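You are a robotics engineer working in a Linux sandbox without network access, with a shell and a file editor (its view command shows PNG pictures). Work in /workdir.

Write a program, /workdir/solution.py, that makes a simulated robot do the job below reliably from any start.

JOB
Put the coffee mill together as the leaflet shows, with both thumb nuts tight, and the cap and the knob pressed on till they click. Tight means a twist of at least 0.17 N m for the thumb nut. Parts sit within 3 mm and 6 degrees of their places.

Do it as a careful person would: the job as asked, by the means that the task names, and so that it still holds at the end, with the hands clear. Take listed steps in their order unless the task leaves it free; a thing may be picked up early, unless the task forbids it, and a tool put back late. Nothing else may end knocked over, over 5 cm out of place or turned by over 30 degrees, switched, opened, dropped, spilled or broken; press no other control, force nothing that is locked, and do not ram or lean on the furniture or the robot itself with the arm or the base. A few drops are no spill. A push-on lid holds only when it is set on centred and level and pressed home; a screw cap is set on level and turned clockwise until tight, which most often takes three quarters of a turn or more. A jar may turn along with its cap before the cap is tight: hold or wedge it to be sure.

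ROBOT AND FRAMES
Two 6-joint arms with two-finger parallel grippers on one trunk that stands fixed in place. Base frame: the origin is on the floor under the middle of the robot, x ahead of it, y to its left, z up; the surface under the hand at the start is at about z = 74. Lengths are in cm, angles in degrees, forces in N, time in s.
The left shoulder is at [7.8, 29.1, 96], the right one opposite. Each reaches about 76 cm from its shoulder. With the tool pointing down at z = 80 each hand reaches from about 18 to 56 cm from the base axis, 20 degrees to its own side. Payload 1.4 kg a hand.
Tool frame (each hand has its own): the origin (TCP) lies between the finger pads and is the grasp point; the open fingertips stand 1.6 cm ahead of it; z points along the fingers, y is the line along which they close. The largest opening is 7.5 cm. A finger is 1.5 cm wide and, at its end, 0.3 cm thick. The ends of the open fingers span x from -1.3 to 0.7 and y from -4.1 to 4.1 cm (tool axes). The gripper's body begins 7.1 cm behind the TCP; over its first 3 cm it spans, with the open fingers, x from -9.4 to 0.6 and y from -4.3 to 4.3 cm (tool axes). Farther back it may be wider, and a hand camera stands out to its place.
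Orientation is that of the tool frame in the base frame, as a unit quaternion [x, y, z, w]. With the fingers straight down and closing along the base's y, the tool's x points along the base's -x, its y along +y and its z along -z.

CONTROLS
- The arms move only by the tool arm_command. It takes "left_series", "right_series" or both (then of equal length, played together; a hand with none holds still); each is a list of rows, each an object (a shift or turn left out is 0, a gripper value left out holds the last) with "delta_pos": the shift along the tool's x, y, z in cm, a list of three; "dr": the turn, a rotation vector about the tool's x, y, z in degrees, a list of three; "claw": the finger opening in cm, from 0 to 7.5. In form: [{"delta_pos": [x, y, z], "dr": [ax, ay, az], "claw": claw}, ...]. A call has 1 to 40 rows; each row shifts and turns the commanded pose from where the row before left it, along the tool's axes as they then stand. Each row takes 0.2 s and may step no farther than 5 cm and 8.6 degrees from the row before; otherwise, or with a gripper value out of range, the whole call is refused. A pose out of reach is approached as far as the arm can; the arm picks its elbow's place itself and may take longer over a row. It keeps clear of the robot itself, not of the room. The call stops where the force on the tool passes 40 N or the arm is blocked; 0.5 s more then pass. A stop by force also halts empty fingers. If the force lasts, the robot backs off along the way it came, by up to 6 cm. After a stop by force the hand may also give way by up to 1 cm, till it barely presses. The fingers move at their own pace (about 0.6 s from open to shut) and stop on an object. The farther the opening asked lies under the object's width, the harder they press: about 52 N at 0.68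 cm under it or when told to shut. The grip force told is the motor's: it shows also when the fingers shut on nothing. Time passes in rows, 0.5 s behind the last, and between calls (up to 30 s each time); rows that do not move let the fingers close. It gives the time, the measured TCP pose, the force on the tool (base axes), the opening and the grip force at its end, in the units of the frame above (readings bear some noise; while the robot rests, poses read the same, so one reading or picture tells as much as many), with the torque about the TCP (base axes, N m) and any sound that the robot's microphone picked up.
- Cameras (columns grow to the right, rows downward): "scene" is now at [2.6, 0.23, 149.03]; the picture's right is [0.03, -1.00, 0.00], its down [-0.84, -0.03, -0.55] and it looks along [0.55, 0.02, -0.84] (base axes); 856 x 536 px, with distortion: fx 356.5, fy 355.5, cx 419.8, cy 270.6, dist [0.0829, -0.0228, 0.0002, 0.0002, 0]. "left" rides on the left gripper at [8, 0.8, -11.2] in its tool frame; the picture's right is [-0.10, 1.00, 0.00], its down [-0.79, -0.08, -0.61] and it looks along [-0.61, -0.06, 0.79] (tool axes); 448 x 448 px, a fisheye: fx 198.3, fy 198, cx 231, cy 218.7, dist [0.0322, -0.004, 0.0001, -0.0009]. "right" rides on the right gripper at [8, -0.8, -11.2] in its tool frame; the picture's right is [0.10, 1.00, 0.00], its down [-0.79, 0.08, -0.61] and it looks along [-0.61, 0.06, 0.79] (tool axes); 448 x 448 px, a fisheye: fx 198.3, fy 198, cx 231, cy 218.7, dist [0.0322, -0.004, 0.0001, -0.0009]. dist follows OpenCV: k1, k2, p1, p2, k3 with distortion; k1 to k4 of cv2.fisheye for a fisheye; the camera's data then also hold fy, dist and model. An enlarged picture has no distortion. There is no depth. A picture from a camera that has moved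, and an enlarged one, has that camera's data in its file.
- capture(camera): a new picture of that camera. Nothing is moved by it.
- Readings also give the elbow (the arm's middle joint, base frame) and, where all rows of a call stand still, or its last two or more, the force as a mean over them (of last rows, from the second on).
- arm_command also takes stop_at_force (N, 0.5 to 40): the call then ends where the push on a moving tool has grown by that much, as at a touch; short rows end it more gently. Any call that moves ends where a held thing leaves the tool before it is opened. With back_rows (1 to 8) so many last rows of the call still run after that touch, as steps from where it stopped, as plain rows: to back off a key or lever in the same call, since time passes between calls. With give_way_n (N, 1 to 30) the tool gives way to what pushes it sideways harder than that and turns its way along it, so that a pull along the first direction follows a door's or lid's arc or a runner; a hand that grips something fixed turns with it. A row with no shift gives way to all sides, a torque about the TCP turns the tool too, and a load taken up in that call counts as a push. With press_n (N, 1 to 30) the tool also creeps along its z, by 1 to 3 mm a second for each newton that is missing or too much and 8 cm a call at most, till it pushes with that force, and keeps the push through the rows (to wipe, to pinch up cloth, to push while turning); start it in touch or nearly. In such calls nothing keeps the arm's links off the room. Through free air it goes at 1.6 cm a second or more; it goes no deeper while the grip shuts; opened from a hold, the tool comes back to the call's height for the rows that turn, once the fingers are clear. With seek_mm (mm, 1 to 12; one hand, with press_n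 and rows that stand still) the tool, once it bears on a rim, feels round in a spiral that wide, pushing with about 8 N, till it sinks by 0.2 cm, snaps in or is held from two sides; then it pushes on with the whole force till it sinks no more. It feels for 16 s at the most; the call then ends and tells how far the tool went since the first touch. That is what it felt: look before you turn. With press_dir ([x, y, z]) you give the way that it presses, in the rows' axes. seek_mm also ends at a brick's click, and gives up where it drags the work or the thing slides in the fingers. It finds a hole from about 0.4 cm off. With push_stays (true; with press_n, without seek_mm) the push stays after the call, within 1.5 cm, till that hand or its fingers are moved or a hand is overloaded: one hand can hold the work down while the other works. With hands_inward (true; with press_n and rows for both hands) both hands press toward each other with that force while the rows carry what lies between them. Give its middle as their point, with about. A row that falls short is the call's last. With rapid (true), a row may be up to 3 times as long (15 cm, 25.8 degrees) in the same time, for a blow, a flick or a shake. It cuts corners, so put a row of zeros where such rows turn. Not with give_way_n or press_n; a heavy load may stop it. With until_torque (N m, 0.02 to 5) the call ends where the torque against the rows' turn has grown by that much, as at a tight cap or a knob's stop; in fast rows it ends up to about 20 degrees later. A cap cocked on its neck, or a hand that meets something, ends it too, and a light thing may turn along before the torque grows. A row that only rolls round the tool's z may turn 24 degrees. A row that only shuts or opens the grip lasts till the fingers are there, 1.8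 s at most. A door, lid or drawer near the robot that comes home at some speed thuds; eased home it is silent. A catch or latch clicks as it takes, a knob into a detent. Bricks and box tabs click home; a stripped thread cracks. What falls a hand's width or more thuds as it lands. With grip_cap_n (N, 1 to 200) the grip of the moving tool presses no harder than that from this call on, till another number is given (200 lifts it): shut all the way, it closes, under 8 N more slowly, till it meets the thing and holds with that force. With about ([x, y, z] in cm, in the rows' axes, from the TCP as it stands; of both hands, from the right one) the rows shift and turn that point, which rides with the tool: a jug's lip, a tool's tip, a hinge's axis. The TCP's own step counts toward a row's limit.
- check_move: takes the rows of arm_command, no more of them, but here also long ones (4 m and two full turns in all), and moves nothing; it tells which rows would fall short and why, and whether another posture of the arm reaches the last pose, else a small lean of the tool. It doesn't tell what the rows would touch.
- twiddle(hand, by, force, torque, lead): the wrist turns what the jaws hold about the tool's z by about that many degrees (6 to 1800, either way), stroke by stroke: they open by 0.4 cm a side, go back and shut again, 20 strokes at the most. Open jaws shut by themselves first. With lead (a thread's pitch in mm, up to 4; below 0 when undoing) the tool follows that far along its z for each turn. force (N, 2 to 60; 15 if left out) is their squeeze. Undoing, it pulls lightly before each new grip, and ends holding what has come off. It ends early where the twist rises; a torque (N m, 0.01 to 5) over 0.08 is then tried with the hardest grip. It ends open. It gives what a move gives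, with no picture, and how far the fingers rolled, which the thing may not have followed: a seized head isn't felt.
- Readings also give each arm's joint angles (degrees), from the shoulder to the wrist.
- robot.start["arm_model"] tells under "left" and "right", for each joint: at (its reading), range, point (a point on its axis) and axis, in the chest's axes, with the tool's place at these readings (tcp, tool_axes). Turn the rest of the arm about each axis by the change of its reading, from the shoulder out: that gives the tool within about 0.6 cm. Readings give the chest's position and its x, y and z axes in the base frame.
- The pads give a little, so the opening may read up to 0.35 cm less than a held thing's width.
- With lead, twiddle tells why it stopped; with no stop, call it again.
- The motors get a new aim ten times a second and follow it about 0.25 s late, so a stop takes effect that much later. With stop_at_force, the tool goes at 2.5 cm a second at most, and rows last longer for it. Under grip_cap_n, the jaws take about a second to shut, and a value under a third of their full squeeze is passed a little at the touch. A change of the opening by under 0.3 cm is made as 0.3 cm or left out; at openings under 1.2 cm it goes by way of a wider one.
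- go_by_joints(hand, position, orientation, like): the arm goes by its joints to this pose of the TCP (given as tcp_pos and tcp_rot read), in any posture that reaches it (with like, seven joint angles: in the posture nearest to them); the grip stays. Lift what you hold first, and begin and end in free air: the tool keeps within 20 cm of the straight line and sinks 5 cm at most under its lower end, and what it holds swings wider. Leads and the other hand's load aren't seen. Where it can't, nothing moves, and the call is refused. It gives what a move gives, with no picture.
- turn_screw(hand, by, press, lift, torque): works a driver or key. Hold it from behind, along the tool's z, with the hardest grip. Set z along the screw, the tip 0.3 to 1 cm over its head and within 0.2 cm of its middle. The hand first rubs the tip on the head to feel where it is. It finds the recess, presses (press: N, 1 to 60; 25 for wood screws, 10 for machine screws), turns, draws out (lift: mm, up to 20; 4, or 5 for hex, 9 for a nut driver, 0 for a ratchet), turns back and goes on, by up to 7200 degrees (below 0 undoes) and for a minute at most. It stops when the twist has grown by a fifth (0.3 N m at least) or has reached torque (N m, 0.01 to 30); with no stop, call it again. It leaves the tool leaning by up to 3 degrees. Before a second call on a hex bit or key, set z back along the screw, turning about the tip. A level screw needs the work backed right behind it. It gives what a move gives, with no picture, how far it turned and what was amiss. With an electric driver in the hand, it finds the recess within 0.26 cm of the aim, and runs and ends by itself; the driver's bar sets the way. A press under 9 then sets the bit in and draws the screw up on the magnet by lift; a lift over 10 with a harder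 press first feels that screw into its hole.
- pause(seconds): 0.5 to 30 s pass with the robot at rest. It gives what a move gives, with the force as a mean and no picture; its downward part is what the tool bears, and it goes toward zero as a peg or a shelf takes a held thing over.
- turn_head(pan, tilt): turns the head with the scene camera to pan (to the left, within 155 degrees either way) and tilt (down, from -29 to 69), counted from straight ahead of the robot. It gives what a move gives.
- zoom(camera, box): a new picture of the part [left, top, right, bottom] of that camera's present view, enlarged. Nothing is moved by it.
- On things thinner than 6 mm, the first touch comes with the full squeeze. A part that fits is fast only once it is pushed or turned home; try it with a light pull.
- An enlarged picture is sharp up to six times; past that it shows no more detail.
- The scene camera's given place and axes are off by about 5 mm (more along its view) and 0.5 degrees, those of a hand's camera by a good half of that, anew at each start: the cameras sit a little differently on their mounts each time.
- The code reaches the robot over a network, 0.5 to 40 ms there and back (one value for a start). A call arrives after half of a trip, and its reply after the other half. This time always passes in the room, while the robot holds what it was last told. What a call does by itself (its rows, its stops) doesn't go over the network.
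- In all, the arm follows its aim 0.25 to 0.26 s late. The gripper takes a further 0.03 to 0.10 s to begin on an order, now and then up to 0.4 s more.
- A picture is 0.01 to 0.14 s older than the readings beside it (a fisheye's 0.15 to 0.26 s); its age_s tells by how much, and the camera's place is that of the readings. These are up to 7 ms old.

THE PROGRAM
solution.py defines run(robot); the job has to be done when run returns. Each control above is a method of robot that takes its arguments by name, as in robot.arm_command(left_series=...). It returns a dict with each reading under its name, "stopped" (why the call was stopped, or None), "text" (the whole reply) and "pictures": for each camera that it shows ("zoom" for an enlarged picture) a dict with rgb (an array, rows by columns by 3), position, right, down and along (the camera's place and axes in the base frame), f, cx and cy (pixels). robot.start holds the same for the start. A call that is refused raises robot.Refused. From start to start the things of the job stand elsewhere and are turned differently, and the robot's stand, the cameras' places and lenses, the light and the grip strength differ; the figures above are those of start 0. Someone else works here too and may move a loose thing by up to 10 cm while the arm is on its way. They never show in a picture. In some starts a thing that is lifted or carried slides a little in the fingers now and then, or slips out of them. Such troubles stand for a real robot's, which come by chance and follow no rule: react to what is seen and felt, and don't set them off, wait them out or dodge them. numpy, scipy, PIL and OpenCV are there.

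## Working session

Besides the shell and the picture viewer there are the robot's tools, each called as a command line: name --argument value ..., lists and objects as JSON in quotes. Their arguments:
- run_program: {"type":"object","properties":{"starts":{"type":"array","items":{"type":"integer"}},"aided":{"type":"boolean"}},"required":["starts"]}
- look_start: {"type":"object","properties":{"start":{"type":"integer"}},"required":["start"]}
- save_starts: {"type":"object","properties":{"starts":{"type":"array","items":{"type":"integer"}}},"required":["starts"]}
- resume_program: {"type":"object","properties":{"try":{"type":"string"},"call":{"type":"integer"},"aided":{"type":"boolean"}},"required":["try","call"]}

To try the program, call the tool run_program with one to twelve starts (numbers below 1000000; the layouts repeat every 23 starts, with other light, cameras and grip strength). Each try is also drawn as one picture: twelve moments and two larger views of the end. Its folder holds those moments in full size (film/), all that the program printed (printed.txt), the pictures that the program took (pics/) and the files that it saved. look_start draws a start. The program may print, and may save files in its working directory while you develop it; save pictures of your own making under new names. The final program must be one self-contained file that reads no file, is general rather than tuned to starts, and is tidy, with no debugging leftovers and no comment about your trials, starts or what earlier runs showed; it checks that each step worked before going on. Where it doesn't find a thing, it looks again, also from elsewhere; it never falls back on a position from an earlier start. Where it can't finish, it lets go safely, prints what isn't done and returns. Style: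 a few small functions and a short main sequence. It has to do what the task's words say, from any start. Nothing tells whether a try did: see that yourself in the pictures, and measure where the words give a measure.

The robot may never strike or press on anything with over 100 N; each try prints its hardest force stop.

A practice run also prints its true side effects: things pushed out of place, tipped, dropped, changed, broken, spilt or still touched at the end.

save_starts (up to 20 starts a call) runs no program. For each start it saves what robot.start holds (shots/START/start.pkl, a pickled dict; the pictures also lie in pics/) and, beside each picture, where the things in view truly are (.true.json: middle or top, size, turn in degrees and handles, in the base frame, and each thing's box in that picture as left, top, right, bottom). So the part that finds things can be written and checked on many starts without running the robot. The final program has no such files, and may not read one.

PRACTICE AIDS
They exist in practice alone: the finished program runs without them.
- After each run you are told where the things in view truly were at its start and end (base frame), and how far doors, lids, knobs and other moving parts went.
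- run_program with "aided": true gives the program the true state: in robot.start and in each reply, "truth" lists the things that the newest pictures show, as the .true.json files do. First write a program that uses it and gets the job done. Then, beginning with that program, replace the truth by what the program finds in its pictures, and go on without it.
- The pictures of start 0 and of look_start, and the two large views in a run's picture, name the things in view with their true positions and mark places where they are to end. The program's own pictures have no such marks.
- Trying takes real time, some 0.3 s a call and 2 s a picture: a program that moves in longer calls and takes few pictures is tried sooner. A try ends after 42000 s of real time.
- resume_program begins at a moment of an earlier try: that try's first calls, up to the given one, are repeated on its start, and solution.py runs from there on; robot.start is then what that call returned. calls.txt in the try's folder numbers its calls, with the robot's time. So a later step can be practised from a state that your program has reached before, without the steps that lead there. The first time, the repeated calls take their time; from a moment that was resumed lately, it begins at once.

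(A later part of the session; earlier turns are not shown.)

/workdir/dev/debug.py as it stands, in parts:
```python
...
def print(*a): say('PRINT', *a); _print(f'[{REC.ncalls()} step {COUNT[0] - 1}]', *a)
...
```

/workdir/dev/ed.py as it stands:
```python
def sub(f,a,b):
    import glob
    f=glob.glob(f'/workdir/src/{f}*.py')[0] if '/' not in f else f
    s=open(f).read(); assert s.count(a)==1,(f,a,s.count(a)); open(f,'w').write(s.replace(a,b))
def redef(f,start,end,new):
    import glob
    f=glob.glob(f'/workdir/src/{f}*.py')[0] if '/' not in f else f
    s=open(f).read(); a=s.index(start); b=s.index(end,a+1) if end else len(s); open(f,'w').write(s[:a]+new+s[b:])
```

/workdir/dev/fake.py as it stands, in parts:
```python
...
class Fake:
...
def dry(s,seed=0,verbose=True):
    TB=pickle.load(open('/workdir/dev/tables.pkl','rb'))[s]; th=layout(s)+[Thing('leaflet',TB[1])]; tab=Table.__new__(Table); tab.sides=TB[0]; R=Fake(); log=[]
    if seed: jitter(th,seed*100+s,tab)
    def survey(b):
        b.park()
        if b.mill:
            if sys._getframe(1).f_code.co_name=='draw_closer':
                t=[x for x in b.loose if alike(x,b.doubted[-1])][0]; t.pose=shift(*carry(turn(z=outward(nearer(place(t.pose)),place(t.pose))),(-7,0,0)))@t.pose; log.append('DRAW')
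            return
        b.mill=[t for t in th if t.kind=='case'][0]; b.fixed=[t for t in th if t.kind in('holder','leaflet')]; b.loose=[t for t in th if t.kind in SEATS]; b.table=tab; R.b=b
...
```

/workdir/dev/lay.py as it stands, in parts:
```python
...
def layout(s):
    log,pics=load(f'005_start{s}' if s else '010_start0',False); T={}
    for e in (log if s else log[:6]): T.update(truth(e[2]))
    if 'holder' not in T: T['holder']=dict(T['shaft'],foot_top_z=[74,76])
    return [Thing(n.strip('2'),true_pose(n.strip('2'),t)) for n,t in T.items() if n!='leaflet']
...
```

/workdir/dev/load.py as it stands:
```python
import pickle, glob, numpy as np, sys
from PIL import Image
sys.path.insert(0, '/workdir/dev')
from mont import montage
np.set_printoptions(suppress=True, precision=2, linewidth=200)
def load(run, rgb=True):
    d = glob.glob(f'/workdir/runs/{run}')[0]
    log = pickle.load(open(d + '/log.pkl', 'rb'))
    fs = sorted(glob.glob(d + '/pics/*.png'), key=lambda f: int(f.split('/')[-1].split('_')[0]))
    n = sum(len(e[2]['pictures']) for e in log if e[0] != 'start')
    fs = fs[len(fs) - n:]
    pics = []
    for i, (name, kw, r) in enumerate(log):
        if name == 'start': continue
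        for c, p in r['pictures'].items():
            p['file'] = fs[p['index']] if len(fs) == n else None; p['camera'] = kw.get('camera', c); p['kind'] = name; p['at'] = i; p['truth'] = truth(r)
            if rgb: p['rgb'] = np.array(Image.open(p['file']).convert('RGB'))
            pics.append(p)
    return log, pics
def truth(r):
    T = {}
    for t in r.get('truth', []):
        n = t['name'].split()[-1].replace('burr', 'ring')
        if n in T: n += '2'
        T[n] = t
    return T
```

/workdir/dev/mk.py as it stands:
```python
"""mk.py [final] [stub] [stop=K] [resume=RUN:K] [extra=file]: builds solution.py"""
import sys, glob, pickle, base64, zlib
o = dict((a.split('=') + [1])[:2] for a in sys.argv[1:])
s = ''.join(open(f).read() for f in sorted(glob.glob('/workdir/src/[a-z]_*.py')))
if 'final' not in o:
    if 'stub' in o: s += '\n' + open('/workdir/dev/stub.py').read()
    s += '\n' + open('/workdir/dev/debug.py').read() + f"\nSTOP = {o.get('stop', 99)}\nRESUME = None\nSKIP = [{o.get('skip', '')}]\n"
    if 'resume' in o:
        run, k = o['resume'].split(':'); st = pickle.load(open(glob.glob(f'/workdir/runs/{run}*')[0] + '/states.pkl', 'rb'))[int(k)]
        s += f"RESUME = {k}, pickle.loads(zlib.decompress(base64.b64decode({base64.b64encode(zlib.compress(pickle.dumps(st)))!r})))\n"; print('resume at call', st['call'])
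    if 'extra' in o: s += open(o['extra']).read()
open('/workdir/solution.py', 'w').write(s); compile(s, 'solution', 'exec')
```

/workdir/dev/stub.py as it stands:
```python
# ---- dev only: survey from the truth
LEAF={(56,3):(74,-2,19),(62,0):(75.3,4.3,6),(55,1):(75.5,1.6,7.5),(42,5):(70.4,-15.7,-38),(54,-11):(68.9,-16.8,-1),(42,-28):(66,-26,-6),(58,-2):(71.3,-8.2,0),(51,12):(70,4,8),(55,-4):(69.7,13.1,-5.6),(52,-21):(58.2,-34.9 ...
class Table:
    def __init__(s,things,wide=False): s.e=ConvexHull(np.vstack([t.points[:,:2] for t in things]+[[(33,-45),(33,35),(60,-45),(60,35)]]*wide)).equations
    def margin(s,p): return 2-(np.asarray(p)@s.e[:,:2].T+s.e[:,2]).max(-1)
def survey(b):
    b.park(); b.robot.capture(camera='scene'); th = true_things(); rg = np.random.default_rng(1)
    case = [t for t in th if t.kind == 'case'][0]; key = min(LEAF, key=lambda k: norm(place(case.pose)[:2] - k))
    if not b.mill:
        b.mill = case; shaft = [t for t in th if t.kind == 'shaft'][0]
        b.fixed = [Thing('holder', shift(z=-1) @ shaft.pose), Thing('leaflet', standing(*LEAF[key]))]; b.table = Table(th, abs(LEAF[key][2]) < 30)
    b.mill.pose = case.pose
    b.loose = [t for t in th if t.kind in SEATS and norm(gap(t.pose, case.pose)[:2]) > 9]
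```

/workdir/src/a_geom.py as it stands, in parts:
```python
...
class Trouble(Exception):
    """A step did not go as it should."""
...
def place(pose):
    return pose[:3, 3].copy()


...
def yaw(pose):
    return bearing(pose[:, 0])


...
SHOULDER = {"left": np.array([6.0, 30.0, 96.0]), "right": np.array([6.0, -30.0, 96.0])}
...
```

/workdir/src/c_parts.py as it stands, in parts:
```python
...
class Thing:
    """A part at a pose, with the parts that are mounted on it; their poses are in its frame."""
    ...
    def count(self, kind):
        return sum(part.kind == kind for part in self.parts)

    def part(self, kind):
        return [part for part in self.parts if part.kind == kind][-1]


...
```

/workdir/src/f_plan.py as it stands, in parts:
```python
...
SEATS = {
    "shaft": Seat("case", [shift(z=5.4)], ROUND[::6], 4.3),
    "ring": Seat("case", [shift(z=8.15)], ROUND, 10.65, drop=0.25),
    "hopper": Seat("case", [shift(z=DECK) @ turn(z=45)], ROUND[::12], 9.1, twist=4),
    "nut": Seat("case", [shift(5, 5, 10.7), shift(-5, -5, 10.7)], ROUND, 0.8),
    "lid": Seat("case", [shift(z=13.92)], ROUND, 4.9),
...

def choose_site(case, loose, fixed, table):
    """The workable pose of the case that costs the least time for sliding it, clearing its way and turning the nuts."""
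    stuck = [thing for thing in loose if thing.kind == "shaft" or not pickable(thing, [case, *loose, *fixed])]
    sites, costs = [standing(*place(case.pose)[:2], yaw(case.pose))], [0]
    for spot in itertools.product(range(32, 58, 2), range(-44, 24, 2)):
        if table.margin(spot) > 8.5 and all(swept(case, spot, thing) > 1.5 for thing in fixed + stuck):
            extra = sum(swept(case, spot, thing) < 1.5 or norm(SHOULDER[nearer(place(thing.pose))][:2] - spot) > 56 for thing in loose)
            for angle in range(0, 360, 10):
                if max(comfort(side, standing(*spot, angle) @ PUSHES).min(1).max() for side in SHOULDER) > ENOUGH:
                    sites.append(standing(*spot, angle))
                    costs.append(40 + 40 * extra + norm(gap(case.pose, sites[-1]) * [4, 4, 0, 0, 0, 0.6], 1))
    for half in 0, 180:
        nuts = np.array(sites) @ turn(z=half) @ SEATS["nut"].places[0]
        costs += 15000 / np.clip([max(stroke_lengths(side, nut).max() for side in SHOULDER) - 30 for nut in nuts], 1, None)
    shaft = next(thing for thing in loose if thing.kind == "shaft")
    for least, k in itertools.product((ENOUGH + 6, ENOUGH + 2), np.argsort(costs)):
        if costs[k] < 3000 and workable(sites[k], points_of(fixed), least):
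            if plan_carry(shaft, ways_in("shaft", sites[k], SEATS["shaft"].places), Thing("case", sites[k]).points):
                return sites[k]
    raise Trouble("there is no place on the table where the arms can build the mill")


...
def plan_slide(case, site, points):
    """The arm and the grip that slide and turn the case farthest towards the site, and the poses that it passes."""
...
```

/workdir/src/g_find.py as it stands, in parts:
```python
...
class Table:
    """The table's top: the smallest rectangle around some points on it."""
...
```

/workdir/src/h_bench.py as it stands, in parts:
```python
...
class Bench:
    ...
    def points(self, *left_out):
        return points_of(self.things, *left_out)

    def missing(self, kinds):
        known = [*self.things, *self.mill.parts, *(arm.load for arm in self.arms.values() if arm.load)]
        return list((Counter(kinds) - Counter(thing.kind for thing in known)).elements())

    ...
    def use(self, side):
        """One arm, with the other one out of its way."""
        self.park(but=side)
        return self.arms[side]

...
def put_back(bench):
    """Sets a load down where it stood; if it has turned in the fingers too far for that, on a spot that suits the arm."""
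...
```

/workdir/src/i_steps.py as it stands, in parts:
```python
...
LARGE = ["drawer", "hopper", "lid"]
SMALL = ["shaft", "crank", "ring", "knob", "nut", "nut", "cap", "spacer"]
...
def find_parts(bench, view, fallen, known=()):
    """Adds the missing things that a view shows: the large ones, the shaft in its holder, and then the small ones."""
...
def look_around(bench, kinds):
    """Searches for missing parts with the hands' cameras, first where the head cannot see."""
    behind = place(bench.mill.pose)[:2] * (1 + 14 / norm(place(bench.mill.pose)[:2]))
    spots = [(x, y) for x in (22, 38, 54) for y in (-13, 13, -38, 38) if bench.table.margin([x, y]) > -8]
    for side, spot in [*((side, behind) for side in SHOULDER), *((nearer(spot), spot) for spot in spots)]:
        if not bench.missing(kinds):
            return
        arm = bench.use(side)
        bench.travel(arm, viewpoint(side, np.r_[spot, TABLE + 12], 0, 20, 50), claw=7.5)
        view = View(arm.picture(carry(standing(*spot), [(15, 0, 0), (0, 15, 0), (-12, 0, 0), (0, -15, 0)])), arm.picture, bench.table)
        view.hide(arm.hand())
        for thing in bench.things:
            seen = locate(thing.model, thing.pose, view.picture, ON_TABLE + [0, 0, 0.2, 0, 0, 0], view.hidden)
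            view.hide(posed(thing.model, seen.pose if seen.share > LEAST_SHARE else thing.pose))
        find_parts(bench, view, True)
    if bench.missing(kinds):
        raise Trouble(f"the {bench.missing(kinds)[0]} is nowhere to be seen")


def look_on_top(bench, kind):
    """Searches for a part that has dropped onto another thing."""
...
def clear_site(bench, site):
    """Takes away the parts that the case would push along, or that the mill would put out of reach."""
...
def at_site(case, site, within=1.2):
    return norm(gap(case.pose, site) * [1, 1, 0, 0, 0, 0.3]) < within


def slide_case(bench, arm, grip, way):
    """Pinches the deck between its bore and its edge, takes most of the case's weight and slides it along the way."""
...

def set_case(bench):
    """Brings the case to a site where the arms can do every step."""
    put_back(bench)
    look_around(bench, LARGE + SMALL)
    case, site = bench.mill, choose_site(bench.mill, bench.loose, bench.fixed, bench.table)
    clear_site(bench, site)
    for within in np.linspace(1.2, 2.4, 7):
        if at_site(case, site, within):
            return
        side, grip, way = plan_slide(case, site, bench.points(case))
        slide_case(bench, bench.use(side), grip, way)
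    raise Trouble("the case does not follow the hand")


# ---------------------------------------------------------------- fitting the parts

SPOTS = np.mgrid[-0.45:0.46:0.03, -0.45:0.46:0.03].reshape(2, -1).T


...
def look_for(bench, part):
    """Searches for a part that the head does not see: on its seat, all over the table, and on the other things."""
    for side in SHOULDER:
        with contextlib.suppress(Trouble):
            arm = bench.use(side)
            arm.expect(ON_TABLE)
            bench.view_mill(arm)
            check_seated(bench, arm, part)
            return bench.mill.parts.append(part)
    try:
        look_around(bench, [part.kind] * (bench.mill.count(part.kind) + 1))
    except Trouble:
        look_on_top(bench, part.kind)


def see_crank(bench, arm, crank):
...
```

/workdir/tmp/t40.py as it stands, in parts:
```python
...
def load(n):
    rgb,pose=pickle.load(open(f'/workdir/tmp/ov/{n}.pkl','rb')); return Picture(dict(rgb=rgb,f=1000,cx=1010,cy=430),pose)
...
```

View /workdir/tmp/m.png

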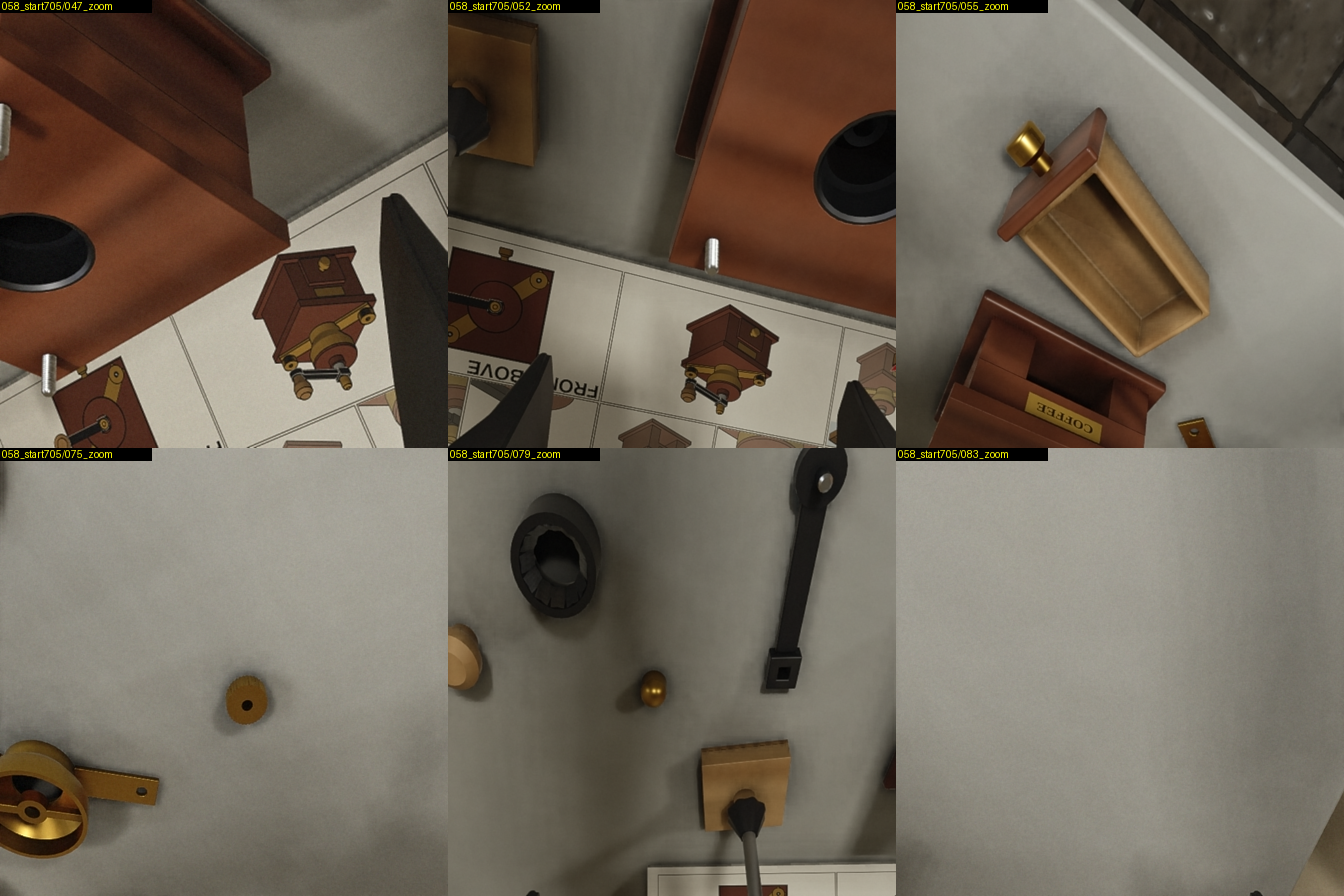

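```bash
cd /workdir; cat > tmp/e8.py <<'E'
import sys; sys.path.insert(0,'/workdir/dev')
from ed import *
sub('f_plan','''def choose_site(case, loose, fixed, table):
    """The workable pose of the case that costs the least time for sliding it, clearing its way and turning the nuts."""
''','''def behind(case):
    """The far end of the strip of table that the case hides from the head."""
    return place(case.pose)[:2] * (1 + 14 / norm(place(case.pose)[:2]))


def choose_site(case, loose, fixed, table, hiding):
    """The workable pose of the case that costs the least time for sliding it, clearing its way and turning the nuts.
    If it may be hiding a part, it is to leave that strip in sight."""
''')
sub('f_plan','''    for half in 0, 180:
        nuts =''','''    costs += 150 * hiding * (22 - norm(np.array(sites)[:, :2, 3] - behind(case), axis=1)).clip(0)
    for half in 0, 180:
        nuts =''')
sub('i_steps','''    behind = place(bench.mill.pose)[:2] * (1 + 14 / norm(place(bench.mill.pose)[:2]))
''','')
sub('i_steps','*((side, behind) for side in SHOULDER)','*((side, behind(bench.mill)) for side in SHOULDER)')
sub('i_steps','''        find_parts(bench, view, True)
    if bench.missing(kinds):
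        raise Trouble(f"the {bench.missing(kinds)[0]} is nowhere to be seen")
''','''        find_parts(bench, view, True)
''')
sub('i_steps','''    try:
        look_around(bench, [part.kind] * (bench.mill.count(part.kind) + 1))
    except Trouble:
        look_on_top(bench, part.kind)
''','''    kinds = [part.kind] * (bench.mill.count(part.kind) + 1)
    with contextlib.suppress(Trouble):
        look_around(bench, kinds)
    if bench.missing(kinds):
        look_on_top(bench, part.kind)
''')
redef('i_steps','def set_case','# ---------------------------------------------------------------- fitting the parts','''def set_case(bench):
    """Brings the case to a site where the arms can do every step, and then looks for a part that it may have hidden."""
    put_back(bench)
    case, hiding = bench.mill, bool(bench.missing(LARGE + SMALL))
    look_around(bench, LARGE + SMALL)
    if bench.missing(["shaft"]):
        raise Trouble("the shaft is nowhere to be seen")
    site = choose_site(case, bench.loose, bench.fixed, bench.table, hiding)
    clear_site(bench, site)
    for within in np.linspace(1.2, 2.4, 7):
        if at_site(case, site, within):
            return survey(bench) if hiding else None
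        side, grip, way = plan_slide(case, site, bench.points(case))
        slide_case(bench, bench.use(side), grip, way)
    raise Trouble("the case does not follow the hand")


''')
E
python tmp/e8.py; cat dev/fake.py | cut -c1-220; cat dev/lay.py | cut -c1-200
```

```text
# offline dry run of the whole program on a kinematic robot
from lay import *
import lay, collections
LEAF={0:(74,-2,19),1:(75.3,4.3,6),2:(75.5,1.6,7.5),3:(70.4,-15.7,-38),4:(68.9,-16.8,-1),5:(66,-26,-6),6:(71.3,-8.2,0),7:(70,4,8),8:(69.7,13.1,-5.6),9:(58.2,-34.9,-35),10:(70,20,3),11:(66,-1,5),12:(68,0,0)}
START=pickle.load(open(glob.glob('/workdir/shots/*/start.pkl')[0],'rb'))
class Fake:
    class Refused(Exception): pass
    def __init__(s):
        s.start=START; s.t=0; s.calls=0; s.pics=0; s.P={}; s.w={}
        for side in SHOULDER:
            P=shift(*START[side+'_tcp_pos']); P[:3,:3]=Rotation.from_quat(START[side+'_tcp_rot']).as_matrix(); s.P[side]=P; s.w[side]=7.5
        s.strokes=0; s.notes=[]
    def go_by_joints(s,**kw): raise s.Refused
    def arm_command(s,**kw):
        side='left' if 'left_series' in kw else 'right'; s.calls+=1
        fr=sys._getframe(); names={}
        while fr: names[fr.f_code.co_name]=fr; fr=fr.f_back
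        for r in kw[side+'_series']:
            assert norm(r.get('delta_pos',0))<=5 and norm(r.get('dr',0))<=8.6
            s.P[side]=s.P[side]@shift(*r.get('delta_pos',(0,0,0)))@turn(*r.get('dr',(0,0,0))); s.t+=.2
            q=joints(side,s.P[side])
            if min((q-LOWEST).min(),(HIGHEST-q).min())<-.5: s.notes.append(('limit',q.round().tolist(),list(names)[1:5]))
            if 'claw' in r:
                s.t+=.4; s.w[side]=2.7 if r['claw']==4.5 else r['claw']
                if r['claw']==0: s.w[side]=names['pick_up'].f_locals['grip'].width-.15 if 'pick_up' in names else 4.3 if 'press_knob' in names or 'slide_case' in names else 2.13
        s.t+=.5; rep=dict(text='heard: snap',stopped=None)
        if 'screw_down' not in names: s.strokes=0
        else: s.strokes=(10.7-names['screw_down'].f_locals['nut'].pose[2,3])*3600
        for d in SHOULDER: rep.update({d+'_tcp_pos':place(s.P[d]),d+'_tcp_rot':Rotation.from_matrix(s.P[d][:3,:3]).as_quat(),d+'_grip_width':s.w[d],d+'_contact_force':[0,0,0],d+'_wrist_torque':[0,0,.4*(s.strokes>2200)]})
        return rep
def see(self,thing,*a): self.robot.pics+=1; return Fit(thing.pose,1,100,np.zeros((6,6)))
lay.STIFFNESS=STIFFNESS*1e3; Arm.see=see; Arm.find_fingers=lambda s:None; Arm.picture=lambda *a:None; lay.face_case=lambda *a:None
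def jitter(th,seed,TAB):
    rg=np.random.default_rng(seed); tab=Hull([t for t in th if t.kind!='leaflet'])
    for t in th:
        if t.kind in('leaflet','shaft'): continue
        oth=KDTree(points_of([o for o in th if o.kind!='shaft'],t)[:,:2]); r=3 if t.kind=='case' else 5 if t.kind=='holder' else 9
        for _ in range(60):
            P=standing(*(place(t.pose)[:2]+rg.normal(0,r,2)),rg.uniform(0,360)); pts=carry(P,SURFACE[t.kind])[:,:2]
            if tab.margin(pts).min()>0 and TAB.margin(pts).min()>1 and oth.query(pts)[0].min()>3.5: t.pose=P; break
    [t for t in th if t.kind=='shaft'][0].pose=shift(z=1)@[t for t in th if t.kind=='holder'][0].pose
def dry(s,seed=0,verbose=True):
    TB=pickle.load(open('/workdir/dev/tables.pkl','rb'))[s]; th=layout(s)+[Thing('leaflet',TB[1])]; tab=Table.__new__(Table); tab.sides=TB[0]; R=Fake(); log=[]
    if seed: jitter(th,seed*100+s,tab)
    def survey(b):
        b.park()
        if b.mill:
            if sys._getframe(1).f_code.co_name=='draw_closer':
                t=[x for x in b.loose if alike(x,b.doubted[-1])][0]; t.pose=shift(*carry(turn(z=outward(nearer(place(t.pose)),place(t.pose))),(-7,0,0)))@t.pose; log.append('DRAW')
            return
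        b.mill=[t for t in th if t.kind=='case'][0]; b.fixed=[t for t in th if t.kind in('holder','leaflet')]; b.loose=[t for t in th if t.kind in SEATS]; b.table=tab; R.b=b
    lay.survey=survey; pu,pd,ps=pick_up,put_down,plan_slide
    def pu2(b,a,t,g,*x): log.append(a.side[0].upper()+t.kind+('*' if g.dislike>=25 else '')); pu(b,a,t,g,*x)
    def pd2(b,a,sp): log[-1]+='>'; pd(b,a,sp)
    def ps2(*a): r=ps(*a); log.append(r[0][0].upper()+'slide'); return r
    lay.pick_up,lay.put_down,lay.plan_slide=pu2,pd2,ps2; t=time.time()
    lay.print=lambda *a: log.append('!!'+' '.join(map(str,a))[:70])
    f0=fit; rg=np.random.default_rng(s+100*seed); done=set()
    def f2(b,kind,*a):
        if len(sys.argv)>3 and kind in FALLS and kind not in done and (kind!='nut' or b.mill.count('nut')):
            done.add(kind); t=[t for t in b.loose if t.kind==kind][0]; oth=KDTree(b.points(t)[:,:2])
            while 1:
                P=standing(*(place(t.pose)[:2]+rg.uniform()*gap(t.pose,b.mill.pose)[:2]+rg.normal(0,4,2)),rg.uniform(0,360))@at_rest(kind,FALLS[kind][rg.integers(len(FALLS[kind]))]); pts=carry(P,SURFACE[kind])[:,:2]
                if tab.margin(pts).min()>0 and oth.query(pts)[0].min()>1.5: t.pose=P; break
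            log.append(f'({P[0,3]:.0f},{P[1,3]:.0f},{bearing(P[:,2]):.0f})')
            try: return f0(b,kind,*a)
            except Trouble as e:
                log.append('FAIL '+str(e)[:22]); b.loose=[x for x in b.loose if x is not t]; b.mill.parts.append(seated(kind)); [x.hold(None) for x in b.arms.values()]; return
        f0(b,kind,*a)
    S0=STEPS; lay.STEPS=[(n,f2 if f is f0 else f,*a) for n,f,*a in S0 if len(sys.argv)<4 or f is not tighten]
    run(R); lay.STEPS=S0; m=R.b.mill.pose
    lay.pick_up,lay.put_down,lay.plan_slide=pu,pd,ps
    print(s,seed,place(m)[:2].round(),round(yaw(m)),' '.join(log),f'| sim {R.t:.0f} calls {R.calls} pics {R.pics} cpu {time.time()-t:.0f} MB {__import__("resource").getrusage(0).ru_maxrss//1000}',R.notes[:1],flush=True)
    return R
if __name__=='__main__':
    for seed in eval(sys.argv[2]):
        for s in eval(sys.argv[1]): dry(s,seed)
import sys,glob,time,json
sys.path.insert(0,'/workdir/dev')
from load import *
for f in sorted(glob.glob('/workdir/src/[a-z]_*.py')): exec(compile(open(f).read(),f,'exec'))
def true_pose(n, t):
    T = shift(*t['centre'][:2], t['foot_top_z'][0]) @ turn(z=t['yaw'])
    return T @ shift(-4.2) if n == 'crank' else T @ turn(z=45) if n == 'hopper' else T
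def layout(s):
    log,pics=load(f'005_start{s}' if s else '010_start0',False); T={}
    for e in (log if s else log[:6]): T.update(truth(e[2]))
    if 'holder' not in T: T['holder']=dict(T['shaft'],foot_top_z=[74,76])
    return [Thing(n.strip('2'),true_pose(n.strip('2'),t)) for n,t in T.items() if n!='leaflet']
class Hull:
    def __init__(s,things,wide=False): s.e=ConvexHull(np.vstack([t.points[:,:2] for t in things]+[[(33,-45),(33,35),(60,-45),(60,35)]]*wide)).equations
    def margin(s,p): return 2-(np.asarray(p)@s.e[:,:2].T+s.e[:,2]).max(-1)
```

```bash
cd /workdir; python - <<'E'
import sys; sys.path.insert(0,'/workdir/dev')
from ed import *
sub('f_plan','    costs += 150 * hiding * (22','    costs = np.array(costs) + 150 * hiding * (22')
sub('/workdir/dev/fake.py','if len(sys.argv)<4 or f is not tighten]','if (len(sys.argv)<4 or f is not tighten) and f is not check_crank]')
E
cat > tmp/t49.py <<'E'
import sys; sys.path.insert(0,'/workdir/dev')
from fake import *
for s in range(13):
    TB=pickle.load(open('/workdir/dev/tables.pkl','rb'))[s]; th=layout(s)+[Thing('leaflet',TB[1])]; tab=Table.__new__(Table); tab.sides=TB[0]
    case=[t for t in th if t.kind=='case'][0]; fixed=[t for t in th if t.kind in('holder','leaflet')]; loose=[t for t in th if t.kind in SEATS]
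    out=[]
    for h in False,True:
        site=choose_site(case,loose,fixed,tab,h); out+=[place(site)[:2].round(),round(yaw(site)),round(norm(place(site)[:2]-behind(case)))]
    print(s,place(case.pose)[:2].round(),*out,flush=True)
E
timeout 560 python tmp/t49.py
```

```text
0 [56.  3.] [40.  2.] 20 30 [40.  2.] 20 30
1 [62.  0.] [50.  4.] -140 27 [50.  4.] -140 27
2 [55.  1.] [50.  0.] -130 19 [42. 12.] -150 29
3 [42.  5.] [50.  4.] -140 7 [32. -4.] 10 26
4 [ 54. -11.] [50. -4.] -130 20 [50.  0.] -130 22
5 [ 42. -28.] [ 36. -16.] -10 27 [ 36. -16.] -10 27
6 [58. -2.] [40. -8.] 10 33 [40. -8.] 10 33
7 [51. 12.] [36.  8.] 30 29 [36.  8.] 30 29
8 [55. -4.] [50. -4.] -130 19 [40. -2.] 20 29
9 [ 52. -21.] [50. -4.] -130 27 [50. -4.] -130 27
10 [ 57. -24.] [ 36. -16.] -20 37 [ 36. -16.] -20 37
11 [ 44. -28.] [ 38. -14.] -20 28 [ 36. -16.] -20 28
12 [56. 16.] [40. 14.] 0 31 [40. 14.] 0 31
```

```bash
cd /workdir; python dev/mk.py; cd dev; timeout 500 python fake.py '[9]' '[0]' 2>&1 | tail -3 | cut -c1-250; cd ..
```

```text
9 0 [50. -4.] -130 Rring> Rhopper> Llid> Rdrawer*> Rslide Rshaft Rring Rhopper Lnut Rnut Llid Rspacer Rcrank Rcap> Rcap Rknob Rdrawer | sim 1445 calls 519 pics 141 cpu 69 MB 143 []
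```

run_program --starts '[705,728,710,711,712,713,714,715,716,717]' --aided true

```text
start 705: the program ran to its end; ended at 1752 s after 730 calls; force stops 0; side effects: none; picture: runs/059_start705/film.png
truly, at the start (base frame, cm): coffee mill case middle [52.5, -15.0, 79.7], turned -90.0 degrees; burr shaft middle [58.8, -32.1, 81.7], turned -86.0 degrees; ring burr middle [44.4, -42.6, 75.4], turned -173.0 degrees; bean hopper middle [53.0, 2.0, 76.3], turned -172.0 degrees; hopper lid middle [37.7, 7.9, 74.8], turned -105.0 degrees; mill crank middle [46.4, -30.4, 75.0], turned 178.0 degrees; grounds drawer middle [37.9, -17.3, 76.2], turned -20.0 degrees; thumb nut middle [54.1, 16.8, 74.7], turned 106.0 degrees; thumb nut middle [37.2, 27.9, 74.7], turned 121.0 degrees; shaft cap middle [51.4, -38.3, 74.9], turned 156.0 degrees; crank knob middle [48.2, -49.4, 75.7], turned -148.0 degrees
truly, at the end (base frame, cm): coffee mill case middle [49.1, -0.3, 79.7], turned -139.0 degrees; burr shaft middle [49.2, -0.3, 86.1], turned -47.0 degrees; ring burr middle [49.1, -0.3, 83.3], turned -97.0 degrees; bean hopper middle [49.2, -0.3, 86.0], turned 41.0 degrees; hopper lid middle [49.2, -0.3, 88.7], turned -33.0 degrees; steel spacer middle [49.2, -0.3, 90.1], turned -23.0 degrees; mill crank middle [46.1, -3.2, 91.4], turned -137.0 degrees; grounds drawer middle [47.7, 1.4, 77.4], turned -139.0 degrees; thumb nut middle [49.6, 6.8, 84.8], turned 100.0 degrees; thumb nut middle [48.6, -7.3, 84.8], turned -61.0 degrees; shaft cap middle [49.2, -0.3, 92.8], turned -71.0 degrees; crank knob middle [43.1, -6.0, 92.6], turned -91.0 degrees
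[107 step 1] closer holder [59.2, -32.2, 75.0] tilt 0 axis 138 share 0.89
[108 step 1] closer hopper [58.6, 27.4, 76.3] tilt 0 axis -163 share 0.78
[109 step 1] closer spacer [63.6, -16.2, 74.5] tilt 0 axis -52 share 0.87
[139 step 3] Trouble: the ring has been moved
[149 step 3] closer holder [58.4, -32.2, 75.0] tilt 0 axis 156 share 0.96
[730 step 18] turn_crank check_crank 0.8 now 1.5
real 2121 cpu 215 MB 368 feels 2

start 728: the program ran to its end; ended at 1761 s after 737 calls; force stops 0; side effects: none; picture: runs/059_start728/film.png
truly, at the start (base frame, cm): coffee mill case middle [52.5, -15.0, 79.7], turned -90.0 degrees; burr shaft middle [58.8, -32.1, 81.7], turned -86.0 degrees; ring burr middle [44.4, -42.6, 75.4], turned -173.0 degrees; bean hopper middle [53.0, 2.0, 76.3], turned -172.0 degrees; hopper lid middle [37.7, 7.9, 74.8], turned -105.0 degrees; mill crank middle [46.4, -30.4, 75.0], turned 178.0 degrees; grounds drawer middle [37.9, -17.3, 76.2], turned -20.0 degrees; thumb nut middle [54.1, 16.8, 74.7], turned 106.0 degrees; thumb nut middle [37.2, 27.9, 74.7], turned 121.0 degrees; shaft cap middle [51.4, -38.3, 74.9], turned 156.0 degrees; crank knob middle [48.2, -49.4, 75.7], turned -148.0 degrees
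truly, at the end (base frame, cm): coffee mill case middle [49.2, -0.2, 79.7], turned -142.0 degrees; burr shaft middle [49.2, -0.2, 86.1], turned -50.0 degrees; ring burr middle [49.2, -0.2, 83.3], turned -91.0 degrees; bean hopper middle [49.3, -0.2, 86.0], turned 38.0 degrees; hopper lid middle [49.3, -0.2, 88.7], turned -37.0 degrees; steel spacer middle [49.3, -0.2, 90.1], turned -25.0 degrees; mill crank middle [46.0, -3.0, 91.3], turned -140.0 degrees; grounds drawer middle [47.8, 1.5, 77.4], turned -142.0 degrees; thumb nut middle [48.4, -7.2, 84.8], turned 55.0 degrees; thumb nut middle [50.0, 6.9, 84.8], turned -21.0 degrees; shaft cap middle [49.2, -0.3, 92.8], turned -75.0 degrees; crank knob middle [42.9, -5.7, 92.5], turned -78.0 degrees
[106 step 1] closer spacer [63.4, -16.5, 74.5] tilt 0 axis -15 share 0.87
[737 step 18] turn_crank check_crank 0.6 now 1.3
real 2153 cpu 185 MB 366 feels 2

start 710: the program ran to its end; ended at 1739 s after 732 calls; force stops 0; side effects: none; picture: runs/059_start710/film.png
truly, at the start (base frame, cm): coffee mill case middle [56.5, -0.9, 79.7], turned 156.0 degrees; burr shaft middle [49.9, -17.1, 81.7], turned -118.0 degrees; ring burr middle [41.6, -7.7, 75.4], turned -66.0 degrees; bean hopper middle [58.3, 19.3, 76.3], turned 47.0 degrees; hopper lid middle [57.5, 35.7, 74.8], turned -61.0 degrees; steel spacer middle [59.4, -22.9, 74.5], turned 92.0 degrees; mill crank middle [51.7, -39.0, 75.0], turned 138.0 degrees; grounds drawer middle [40.3, 5.9, 76.2], turned 170.0 degrees; thumb nut middle [41.6, 20.1, 74.7], turned -170.0 degrees; thumb nut middle [39.6, 37.9, 74.7], turned 74.0 degrees; shaft cap middle [40.0, -18.9, 74.9], turned -84.0 degrees; crank knob middle [51.3, -28.2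, 75.7], turned 132.0 degrees; shaft holder middle [49.9, -17.1, 75.0], turned -118.0 degrees
truly, at the end (base frame, cm): coffee mill case middle [45.7, 7.9, 79.7], turned -141.0 degrees; burr shaft middle [45.7, 7.8, 86.1], turned -49.0 degrees; ring burr middle [45.7, 7.9, 83.3], turned -55.0 degrees; bean hopper middle [45.7, 7.8, 86.0], turned 39.0 degrees; hopper lid middle [45.8, 7.8, 88.7], turned -104.0 degrees; steel spacer middle [45.7, 7.8, 90.1], turned 133.0 degrees; mill crank middle [42.5, 5.0, 91.3], turned -139.0 degrees; grounds drawer middle [44.3, 9.6, 77.4], turned -141.0 degrees; thumb nut middle [46.4, 14.9, 84.8], turned -160.0 degrees; thumb nut middle [45.0, 0.9, 84.8], turned -35.0 degrees; shaft cap middle [45.7, 7.7, 92.8], turned -58.0 degrees; crank knob middle [39.4, 2.2, 92.5], turned -172.0 degrees
[171 step 4] Trouble: the hopper does not go on
[172 step 4] Trouble: the hopper has slid in the fingers
[554 step 11] Trouble: the crank slipped out of the fingers
[564 step 11] closer drawer [50.0, 48.9, 76.1] tilt 0 axis -147 share 0.87
[565 step 11] closer crank [61.9, -23.6, 75.0] tilt 0 axis 176 share 0.82
[732 step 18] turn_crank check_crank -0.2 now 1.2
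real 2187 cpu 186 MB 366 feels 4

start 711: the program ran to its end; ended at 1578 s after 700 calls; force stops 0; side effects: none; picture: runs/059_start711/film.png
truly, at the start (base frame, cm): coffee mill case middle [53.2, 4.7, 79.7], turned -175.0 degrees; burr shaft middle [57.8, -14.5, 81.7], turned -120.0 degrees; ring burr middle [40.1, 8.0, 75.4], turned -5.0 degrees; bean hopper middle [59.5, 27.0, 76.3], turned -135.0 degrees; hopper lid middle [52.5, 47.7, 74.8], turned 83.0 degrees; steel spacer middle [45.5, -18.5, 74.5], turned -101.0 degrees; mill crank middle [50.4, -24.9, 75.0], turned 26.0 degrees; grounds drawer middle [43.8, 20.3, 76.2], turned -93.0 degrees; thumb nut middle [39.4, 29.5, 74.7], turned -25.0 degrees; thumb nut middle [46.5, 27.3, 74.7], turned -151.0 degrees; shaft cap middle [45.5, -33.2, 74.9], turned 99.0 degrees; crank knob middle [41.8, -3.7, 75.7], turned -150.0 degrees; shaft holder middle [57.8, -14.5, 75.0], turned -120.0 degrees
truly, at the end (base frame, cm): coffee mill case middle [47.3, 5.6, 79.7], turned -142.0 degrees; burr shaft middle [47.3, 5.5, 86.1], turned -143.0 degrees; ring burr middle [47.3, 5.6, 83.3], turned -23.0 degrees; bean hopper middle [47.4, 5.5, 86.0], turned -142.0 degrees; hopper lid middle [47.4, 5.5, 88.7], turned 76.0 degrees; steel spacer middle [47.4, 5.5, 90.1], turned -31.0 degrees; mill crank middle [44.0, 2.9, 91.3], turned -143.0 degrees; grounds drawer middle [45.9, 7.2, 77.4], turned -142.0 degrees; thumb nut middle [46.5, -1.5, 84.8], turned 14.0 degrees; thumb nut middle [48.2, 12.6, 84.8], turned 177.0 degrees; shaft cap middle [47.3, 5.4, 92.8], turned -131.0 degrees; crank knob middle [40.7, 0.4, 92.5], turned -86.0 degrees
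[619 step 15] turn_crank pinch_knob 2.3 now 0.7
[639 step 15] turn_crank pinch_knob -3.4 now -0.7
[700 step 18] turn_crank check_crank -1.3 now -0.8
real 1985 cpu 133 MB 355 feels 2

start 712: the program ran to its end; ended at 1481 s after 674 calls; force stops 0; side effects: none; picture: runs/059_start712/film.png
truly, at the start (base frame, cm): coffee mill case middle [53.7, -14.4, 79.7], turned 2.0 degrees; burr shaft middle [44.8, -27.3, 81.7], turned -77.0 degrees; ring burr middle [39.9, -15.5, 75.4], turned -48.0 degrees; bean hopper middle [55.8, 10.6, 76.3], turned -114.0 degrees; hopper lid middle [43.8, 30.5, 74.8], turned 92.0 degrees; steel spacer middle [35.7, -21.4, 74.5], turned -13.0 degrees; mill crank middle [61.1, -28.6, 75.0], turned -142.0 degrees; grounds drawer middle [35.3, 13.9, 76.2], turned 6.0 degrees; thumb nut middle [55.8, -1.6, 74.7], turned 120.0 degrees; thumb nut middle [33.1, -11.8, 74.7], turned -77.0 degrees; shaft cap middle [44.6, -2.4, 74.9], turned 54.0 degrees; crank knob middle [34.1, -27.6, 75.7], turned -34.0 degrees; shaft holder middle [44.8, -27.3, 75.0], turned -77.0 degrees
truly, at the end (base frame, cm): coffee mill case middle [37.6, -14.4, 79.7], turned -11.0 degrees; burr shaft middle [37.6, -14.4, 86.1], turned -10.0 degrees; ring burr middle [37.6, -14.4, 83.3], turned -149.0 degrees; bean hopper middle [37.5, -14.4, 86.0], turned 169.0 degrees; hopper lid middle [37.5, -14.4, 88.7], turned 11.0 degrees; steel spacer middle [37.6, -14.4, 90.1], turned 85.0 degrees; mill crank middle [41.8, -15.2, 91.4], turned -10.0 degrees; grounds drawer middle [37.1, -16.6, 77.4], turned -11.0 degrees; thumb nut middle [43.4, -10.4, 84.8], turned 108.0 degrees; thumb nut middle [31.8, -18.4, 84.8], turned -85.0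 degrees; shaft cap middle [37.6, -14.4, 92.8], turned 75.0 degrees; crank knob middle [45.8, -15.9, 92.6], turned -91.0 degrees
[674 step 18] turn_crank check_crank 1.8 now 0.2
real 1876 cpu 141 MB 353 feels 1

start 713: the program ran to its end; ended at 1863 s after 778 calls; force stops 0; side effects: none; picture: runs/059_start713/film.png
truly, at the start (base frame, cm): coffee mill case middle [55.6, 2.8, 79.7], turned -83.0 degrees; burr shaft middle [58.6, -10.3, 81.7], turned -109.0 degrees; ring burr middle [43.5, -20.0, 75.4], turned -13.0 degrees; bean hopper middle [51.5, 20.0, 76.3], turned 2.0 degrees; hopper lid middle [42.6, 33.9, 74.8], turned -73.0 degrees; steel spacer middle [38.2, -31.6, 74.5], turned -56.0 degrees; mill crank middle [47.5, -32.6, 75.0], turned -61.0 degrees; grounds drawer middle [37.8, 13.1, 76.2], turned 178.0 degrees; thumb nut middle [62.9, 32.6, 74.7], turned 46.0 degrees; thumb nut middle [38.9, 24.4, 74.7], turned -173.0 degrees; shaft cap middle [51.3, -23.8, 74.9], turned -151.0 degrees; crank knob middle [50.6, -17.6, 75.7], turned -29.0 degrees; shaft holder middle [58.6, -10.3, 75.0], turned -109.0 degrees
truly, at the end (base frame, cm): coffee mill case middle [39.9, 1.7, 79.7], turned 18.0 degrees; ring burr middle [39.8, 1.7, 83.3], turned 51.0 degrees; bean hopper middle [39.7, 1.6, 86.0], turned 18.0 degrees; hopper lid middle [39.8, 1.6, 88.7], turned 159.0 degrees; steel spacer middle [39.8, 1.7, 90.1], turned 56.0 degrees; mill crank middle [43.8, 3.0, 91.4], turned 18.0 degrees; grounds drawer middle [40.5, -0.4, 77.4], turned 18.0 degrees; thumb nut middle [43.1, 8.0, 84.8], turned 8.0 degrees; thumb nut middle [36.7, -4.6, 84.8], turned -166.0 degrees; shaft cap middle [39.7, 1.6, 92.8], turned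 -178.0 degrees; crank knob middle [47.7, 4.3, 92.7], turned 36.0 degrees
[168 step 4] Trouble: the hopper does not go on
[201 step 5] Trouble: the nut slipped out of the fingers
[388 step 7] closer nut [46.7, 10.1, 75.2] tilt 90 axis -81 share 0.65
[413 step 7] closer nut [49.8, 23.6, 75.2] tilt 90 axis -119 share 0.79
[609 step 11] Trouble: the crank slipped out of the fingers
[619 step 11] closer crank [46.8, -32.1, 75.0] tilt 0 axis 124 share 0.85
[778 step 18] turn_crank check_crank -0.3 now -0.2
real 2325 cpu 227 MB 361 feels 4

start 714: the program ran to its end; ended at 1585 s after 718 calls; force stops 0; side effects: none; picture: runs/059_start714/film.png
truly, at the start (base frame, cm): coffee mill case middle [62.2, 0.0, 79.7], turned -180.0 degrees; burr shaft middle [47.1, -14.2, 81.7], turned -56.0 degrees; ring burr middle [48.6, -4.2, 75.4], turned -94.0 degrees; bean hopper middle [52.0, 23.3, 76.3], turned 87.0 degrees; hopper lid middle [51.2, 47.9, 74.8], turned -26.0 degrees; steel spacer middle [45.4, 8.3, 74.5], turned -171.0 degrees; mill crank middle [51.3, -28.3, 75.0], turned 103.0 degrees; grounds drawer middle [37.8, 18.6, 76.2], turned -158.0 degrees; thumb nut middle [64.5, 14.0, 74.7], turned 90.0 degrees; thumb nut middle [41.0, 0.3, 74.7], turned 132.0 degrees; shaft cap middle [36.1, -14.8, 74.9], turned 149.0 degrees; crank knob middle [40.4, -38.2, 75.7], turned -86.0 degrees; shaft holder middle [47.1, -14.2, 75.0], turned -56.0 degrees
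truly, at the end (base frame, cm): coffee mill case middle [49.5, 1.4, 79.7], turned -139.0 degrees; burr shaft middle [49.6, 1.4, 86.1], turned -49.0 degrees; ring burr middle [49.6, 1.4, 83.3], turned -38.0 degrees; bean hopper middle [49.6, 1.4, 86.0], turned 41.0 degrees; hopper lid middle [49.6, 1.4, 88.7], turned -30.0 degrees; steel spacer middle [49.6, 1.4, 90.1], turned -130.0 degrees; mill crank middle [46.4, -1.4, 91.4], turned -139.0 degrees; grounds drawer middle [48.0, 3.0, 77.4], turned -139.0 degrees; thumb nut middle [50.0, 8.4, 84.8], turned 44.0 degrees; thumb nut middle [49.1, -5.7, 84.8], turned -69.0 degrees; shaft cap middle [49.6, 1.4, 92.8], turned -125.0 degrees; crank knob middle [43.3, -4.1, 92.6], turned 29.0 degrees
[718 step 18] turn_crank check_crank -0.6 now 0.1
real 2061 cpu 129 MB 353 feels 4

start 715: the program ran to its end; ended at 1541 s after 688 calls; force stops 0; side effects: none; picture: runs/059_start715/film.png
truly, at the start (base frame, cm): coffee mill case middle [55.3, 0.8, 79.7], turned -152.0 degrees; burr shaft middle [46.8, -19.3, 81.7], turned -58.0 degrees; ring burr middle [34.9, -5.1, 75.4], turned 113.0 degrees; bean hopper middle [57.6, 21.5, 76.3], turned -95.0 degrees; hopper lid middle [54.4, 40.0, 74.8], turned 96.0 degrees; steel spacer middle [67.2, -23.7, 74.5], turned 112.0 degrees; mill crank middle [46.8, -41.2, 75.0], turned -65.0 degrees; grounds drawer middle [37.7, 15.9, 76.2], turned -2.0 degrees; thumb nut middle [44.3, 30.0, 74.7], turned -67.0 degrees; thumb nut middle [33.9, 33.6, 74.7], turned -171.0 degrees; shaft cap middle [42.8, -10.6, 74.9], turned -160.0 degrees; crank knob middle [39.0, -26.4, 75.7], turned 47.0 degrees; shaft holder middle [46.8, -19.3, 75.0], turned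 -58.0 degrees
truly, at the end (base frame, cm): coffee mill case middle [40.0, 8.0, 79.7], turned -10.0 degrees; burr shaft middle [39.9, 8.1, 86.1], turned -11.0 degrees; ring burr middle [40.0, 8.0, 83.3], turned 102.0 degrees; bean hopper middle [39.9, 8.1, 86.0], turned -10.0 degrees; hopper lid middle [39.9, 8.1, 88.7], turned 40.0 degrees; steel spacer middle [39.9, 8.1, 90.1], turned 161.0 degrees; mill crank middle [44.1, 7.3, 91.4], turned -11.0 degrees; grounds drawer middle [39.6, 5.9, 77.4], turned -10.0 degrees; thumb nut middle [34.2, 4.0, 84.8], turned 150.0 degrees; thumb nut middle [45.8, 12.1, 84.8], turned 51.0 degrees; shaft cap middle [39.9, 8.1, 92.8], turned -171.0 degrees; crank knob middle [48.1, 6.6, 92.7], turned 142.0 degrees
[624 step 15] turn_crank pinch_knob -2.5 now -0.7
[688 step 18] turn_crank check_crank -1.2 now -0.3
real 1987 cpu 125 MB 352 feels 3

start 716: the program ran to its end; ended at 1703 s after 732 calls; force stops 0; side effects: none; picture: runs/059_start716/film.png
truly, at the start (base frame, cm): coffee mill case middle [42.3, 4.9, 79.7], turned 115.0 degrees; burr shaft middle [45.6, -12.8, 81.7], turned -108.0 degrees; ring burr middle [53.6, 17.9, 75.4], turned 12.0 degrees; bean hopper middle [72.7, 7.8, 76.3], turned 53.0 degrees; hopper lid middle [77.1, 35.6, 74.8], turned 168.0 degrees; steel spacer middle [37.1, -18.0, 74.5], turned -26.0 degrees; mill crank middle [27.9, -13.9, 75.0], turned 8.0 degrees; grounds drawer middle [62.0, 24.3, 76.2], turned -136.0 degrees; thumb nut middle [59.3, 5.3, 74.7], turned 105.0 degrees; thumb nut middle [46.3, 20.8, 74.7], turned 25.0 degrees; shaft cap middle [52.1, 25.6, 74.9], turned 26.0 degrees; crank knob middle [29.5, -1.9, 75.7], turned -161.0 degrees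; shaft holder middle [45.6, -12.8, 75.0], turned -108.0 degrees
truly, at the end (base frame, cm): coffee mill case middle [36.1, 2.3, 79.7], turned -9.0 degrees; burr shaft middle [36.1, 2.3, 86.1], turned -98.0 degrees; ring burr middle [36.1, 2.3, 83.3], turned -57.0 degrees; bean hopper middle [36.1, 2.3, 86.0], turned -9.0 degrees; hopper lid middle [36.1, 2.3, 88.7], turned 91.0 degrees; steel spacer middle [36.1, 2.3, 90.1], turned -50.0 degrees; mill crank middle [40.3, 1.7, 91.4], turned -8.0 degrees; grounds drawer middle [35.8, 0.1, 77.4], turned -9.0 degrees; thumb nut middle [30.5, -1.9, 84.8], turned -26.0 degrees; thumb nut middle [41.8, 6.5, 84.8], turned -34.0 degrees; shaft cap middle [36.2, 2.3, 92.8], turned -13.0 degrees; crank knob middle [44.4, 1.2, 92.6], turned 132.0 degrees
[58 step 1] Trouble: the fingers lost the case
[498 step 9] closer lid [69.0, 35.0, 74.9] tilt 0 axis 38 share 0.92
[732 step 18] turn_crank check_crank 0.5 now 0.7
real 2085 cpu 198 MB 368 feels 1

start 717: the program ran to its end; ended at 1549 s after 701 calls; force stops 1, the hardest at 40 N; side effects: none; picture: runs/059_start717/film.png
truly, at the start (base frame, cm): coffee mill case middle [53.9, -11.1, 79.7], turned 153.0 degrees; burr shaft middle [49.6, -25.3, 81.7], turned -97.0 degrees; ring burr middle [34.3, -37.1, 75.4], turned 118.0 degrees; bean hopper middle [54.8, 9.5, 76.3], turned 73.0 degrees; hopper lid middle [33.6, 33.7, 74.8], turned -71.0 degrees; steel spacer middle [42.8, -26.9, 74.5], turned -96.0 degrees; grounds drawer middle [36.9, 14.1, 76.2], turned -41.0 degrees; thumb nut middle [57.0, 20.9, 74.7], turned -92.0 degrees; thumb nut middle [52.0, 21.3, 74.7], turned 160.0 degrees; shaft cap middle [35.6, -44.2, 74.9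], turned -24.0 degrees; crank knob middle [32.1, -4.9, 75.7], turned -77.0 degrees; shaft holder middle [49.6, -25.3, 75.0], turned -97.0 degrees
truly, at the end (base frame, cm): coffee mill case middle [35.5, -10.1, 79.7], turned 170.0 degrees; burr shaft middle [35.6, -10.1, 86.1], turned -102.0 degrees; ring burr middle [35.6, -10.0, 83.3], turned -102.0 degrees; bean hopper middle [35.7, -10.1, 86.0], turned -10.0 degrees; hopper lid middle [35.7, -10.1, 88.7], turned 158.0 degrees; steel spacer middle [35.7, -10.1, 90.1], turned -34.0 degrees; mill crank middle [31.5, -9.3, 91.5], turned 168.0 degrees; grounds drawer middle [36.0, -7.9, 77.4], turned 170.0 degrees; thumb nut middle [29.7, -14.1, 84.8], turned -157.0 degrees; thumb nut middle [41.3, -6.0, 84.8], turned 84.0 degrees; shaft cap middle [35.7, -10.1, 92.8], turned 100.0 degrees; crank knob middle [27.5, -8.4, 92.9], turned -104.0 degrees
[612 step 15] Trouble: the cap did not click
[622 step 15] closer holder [49.3, -25.1, 75.0] tilt 0 axis -83 share 0.93
[701 step 18] turn_crank check_crank -0.7 now -1.4
real 2062 cpu 138 MB 367 feels 1
```

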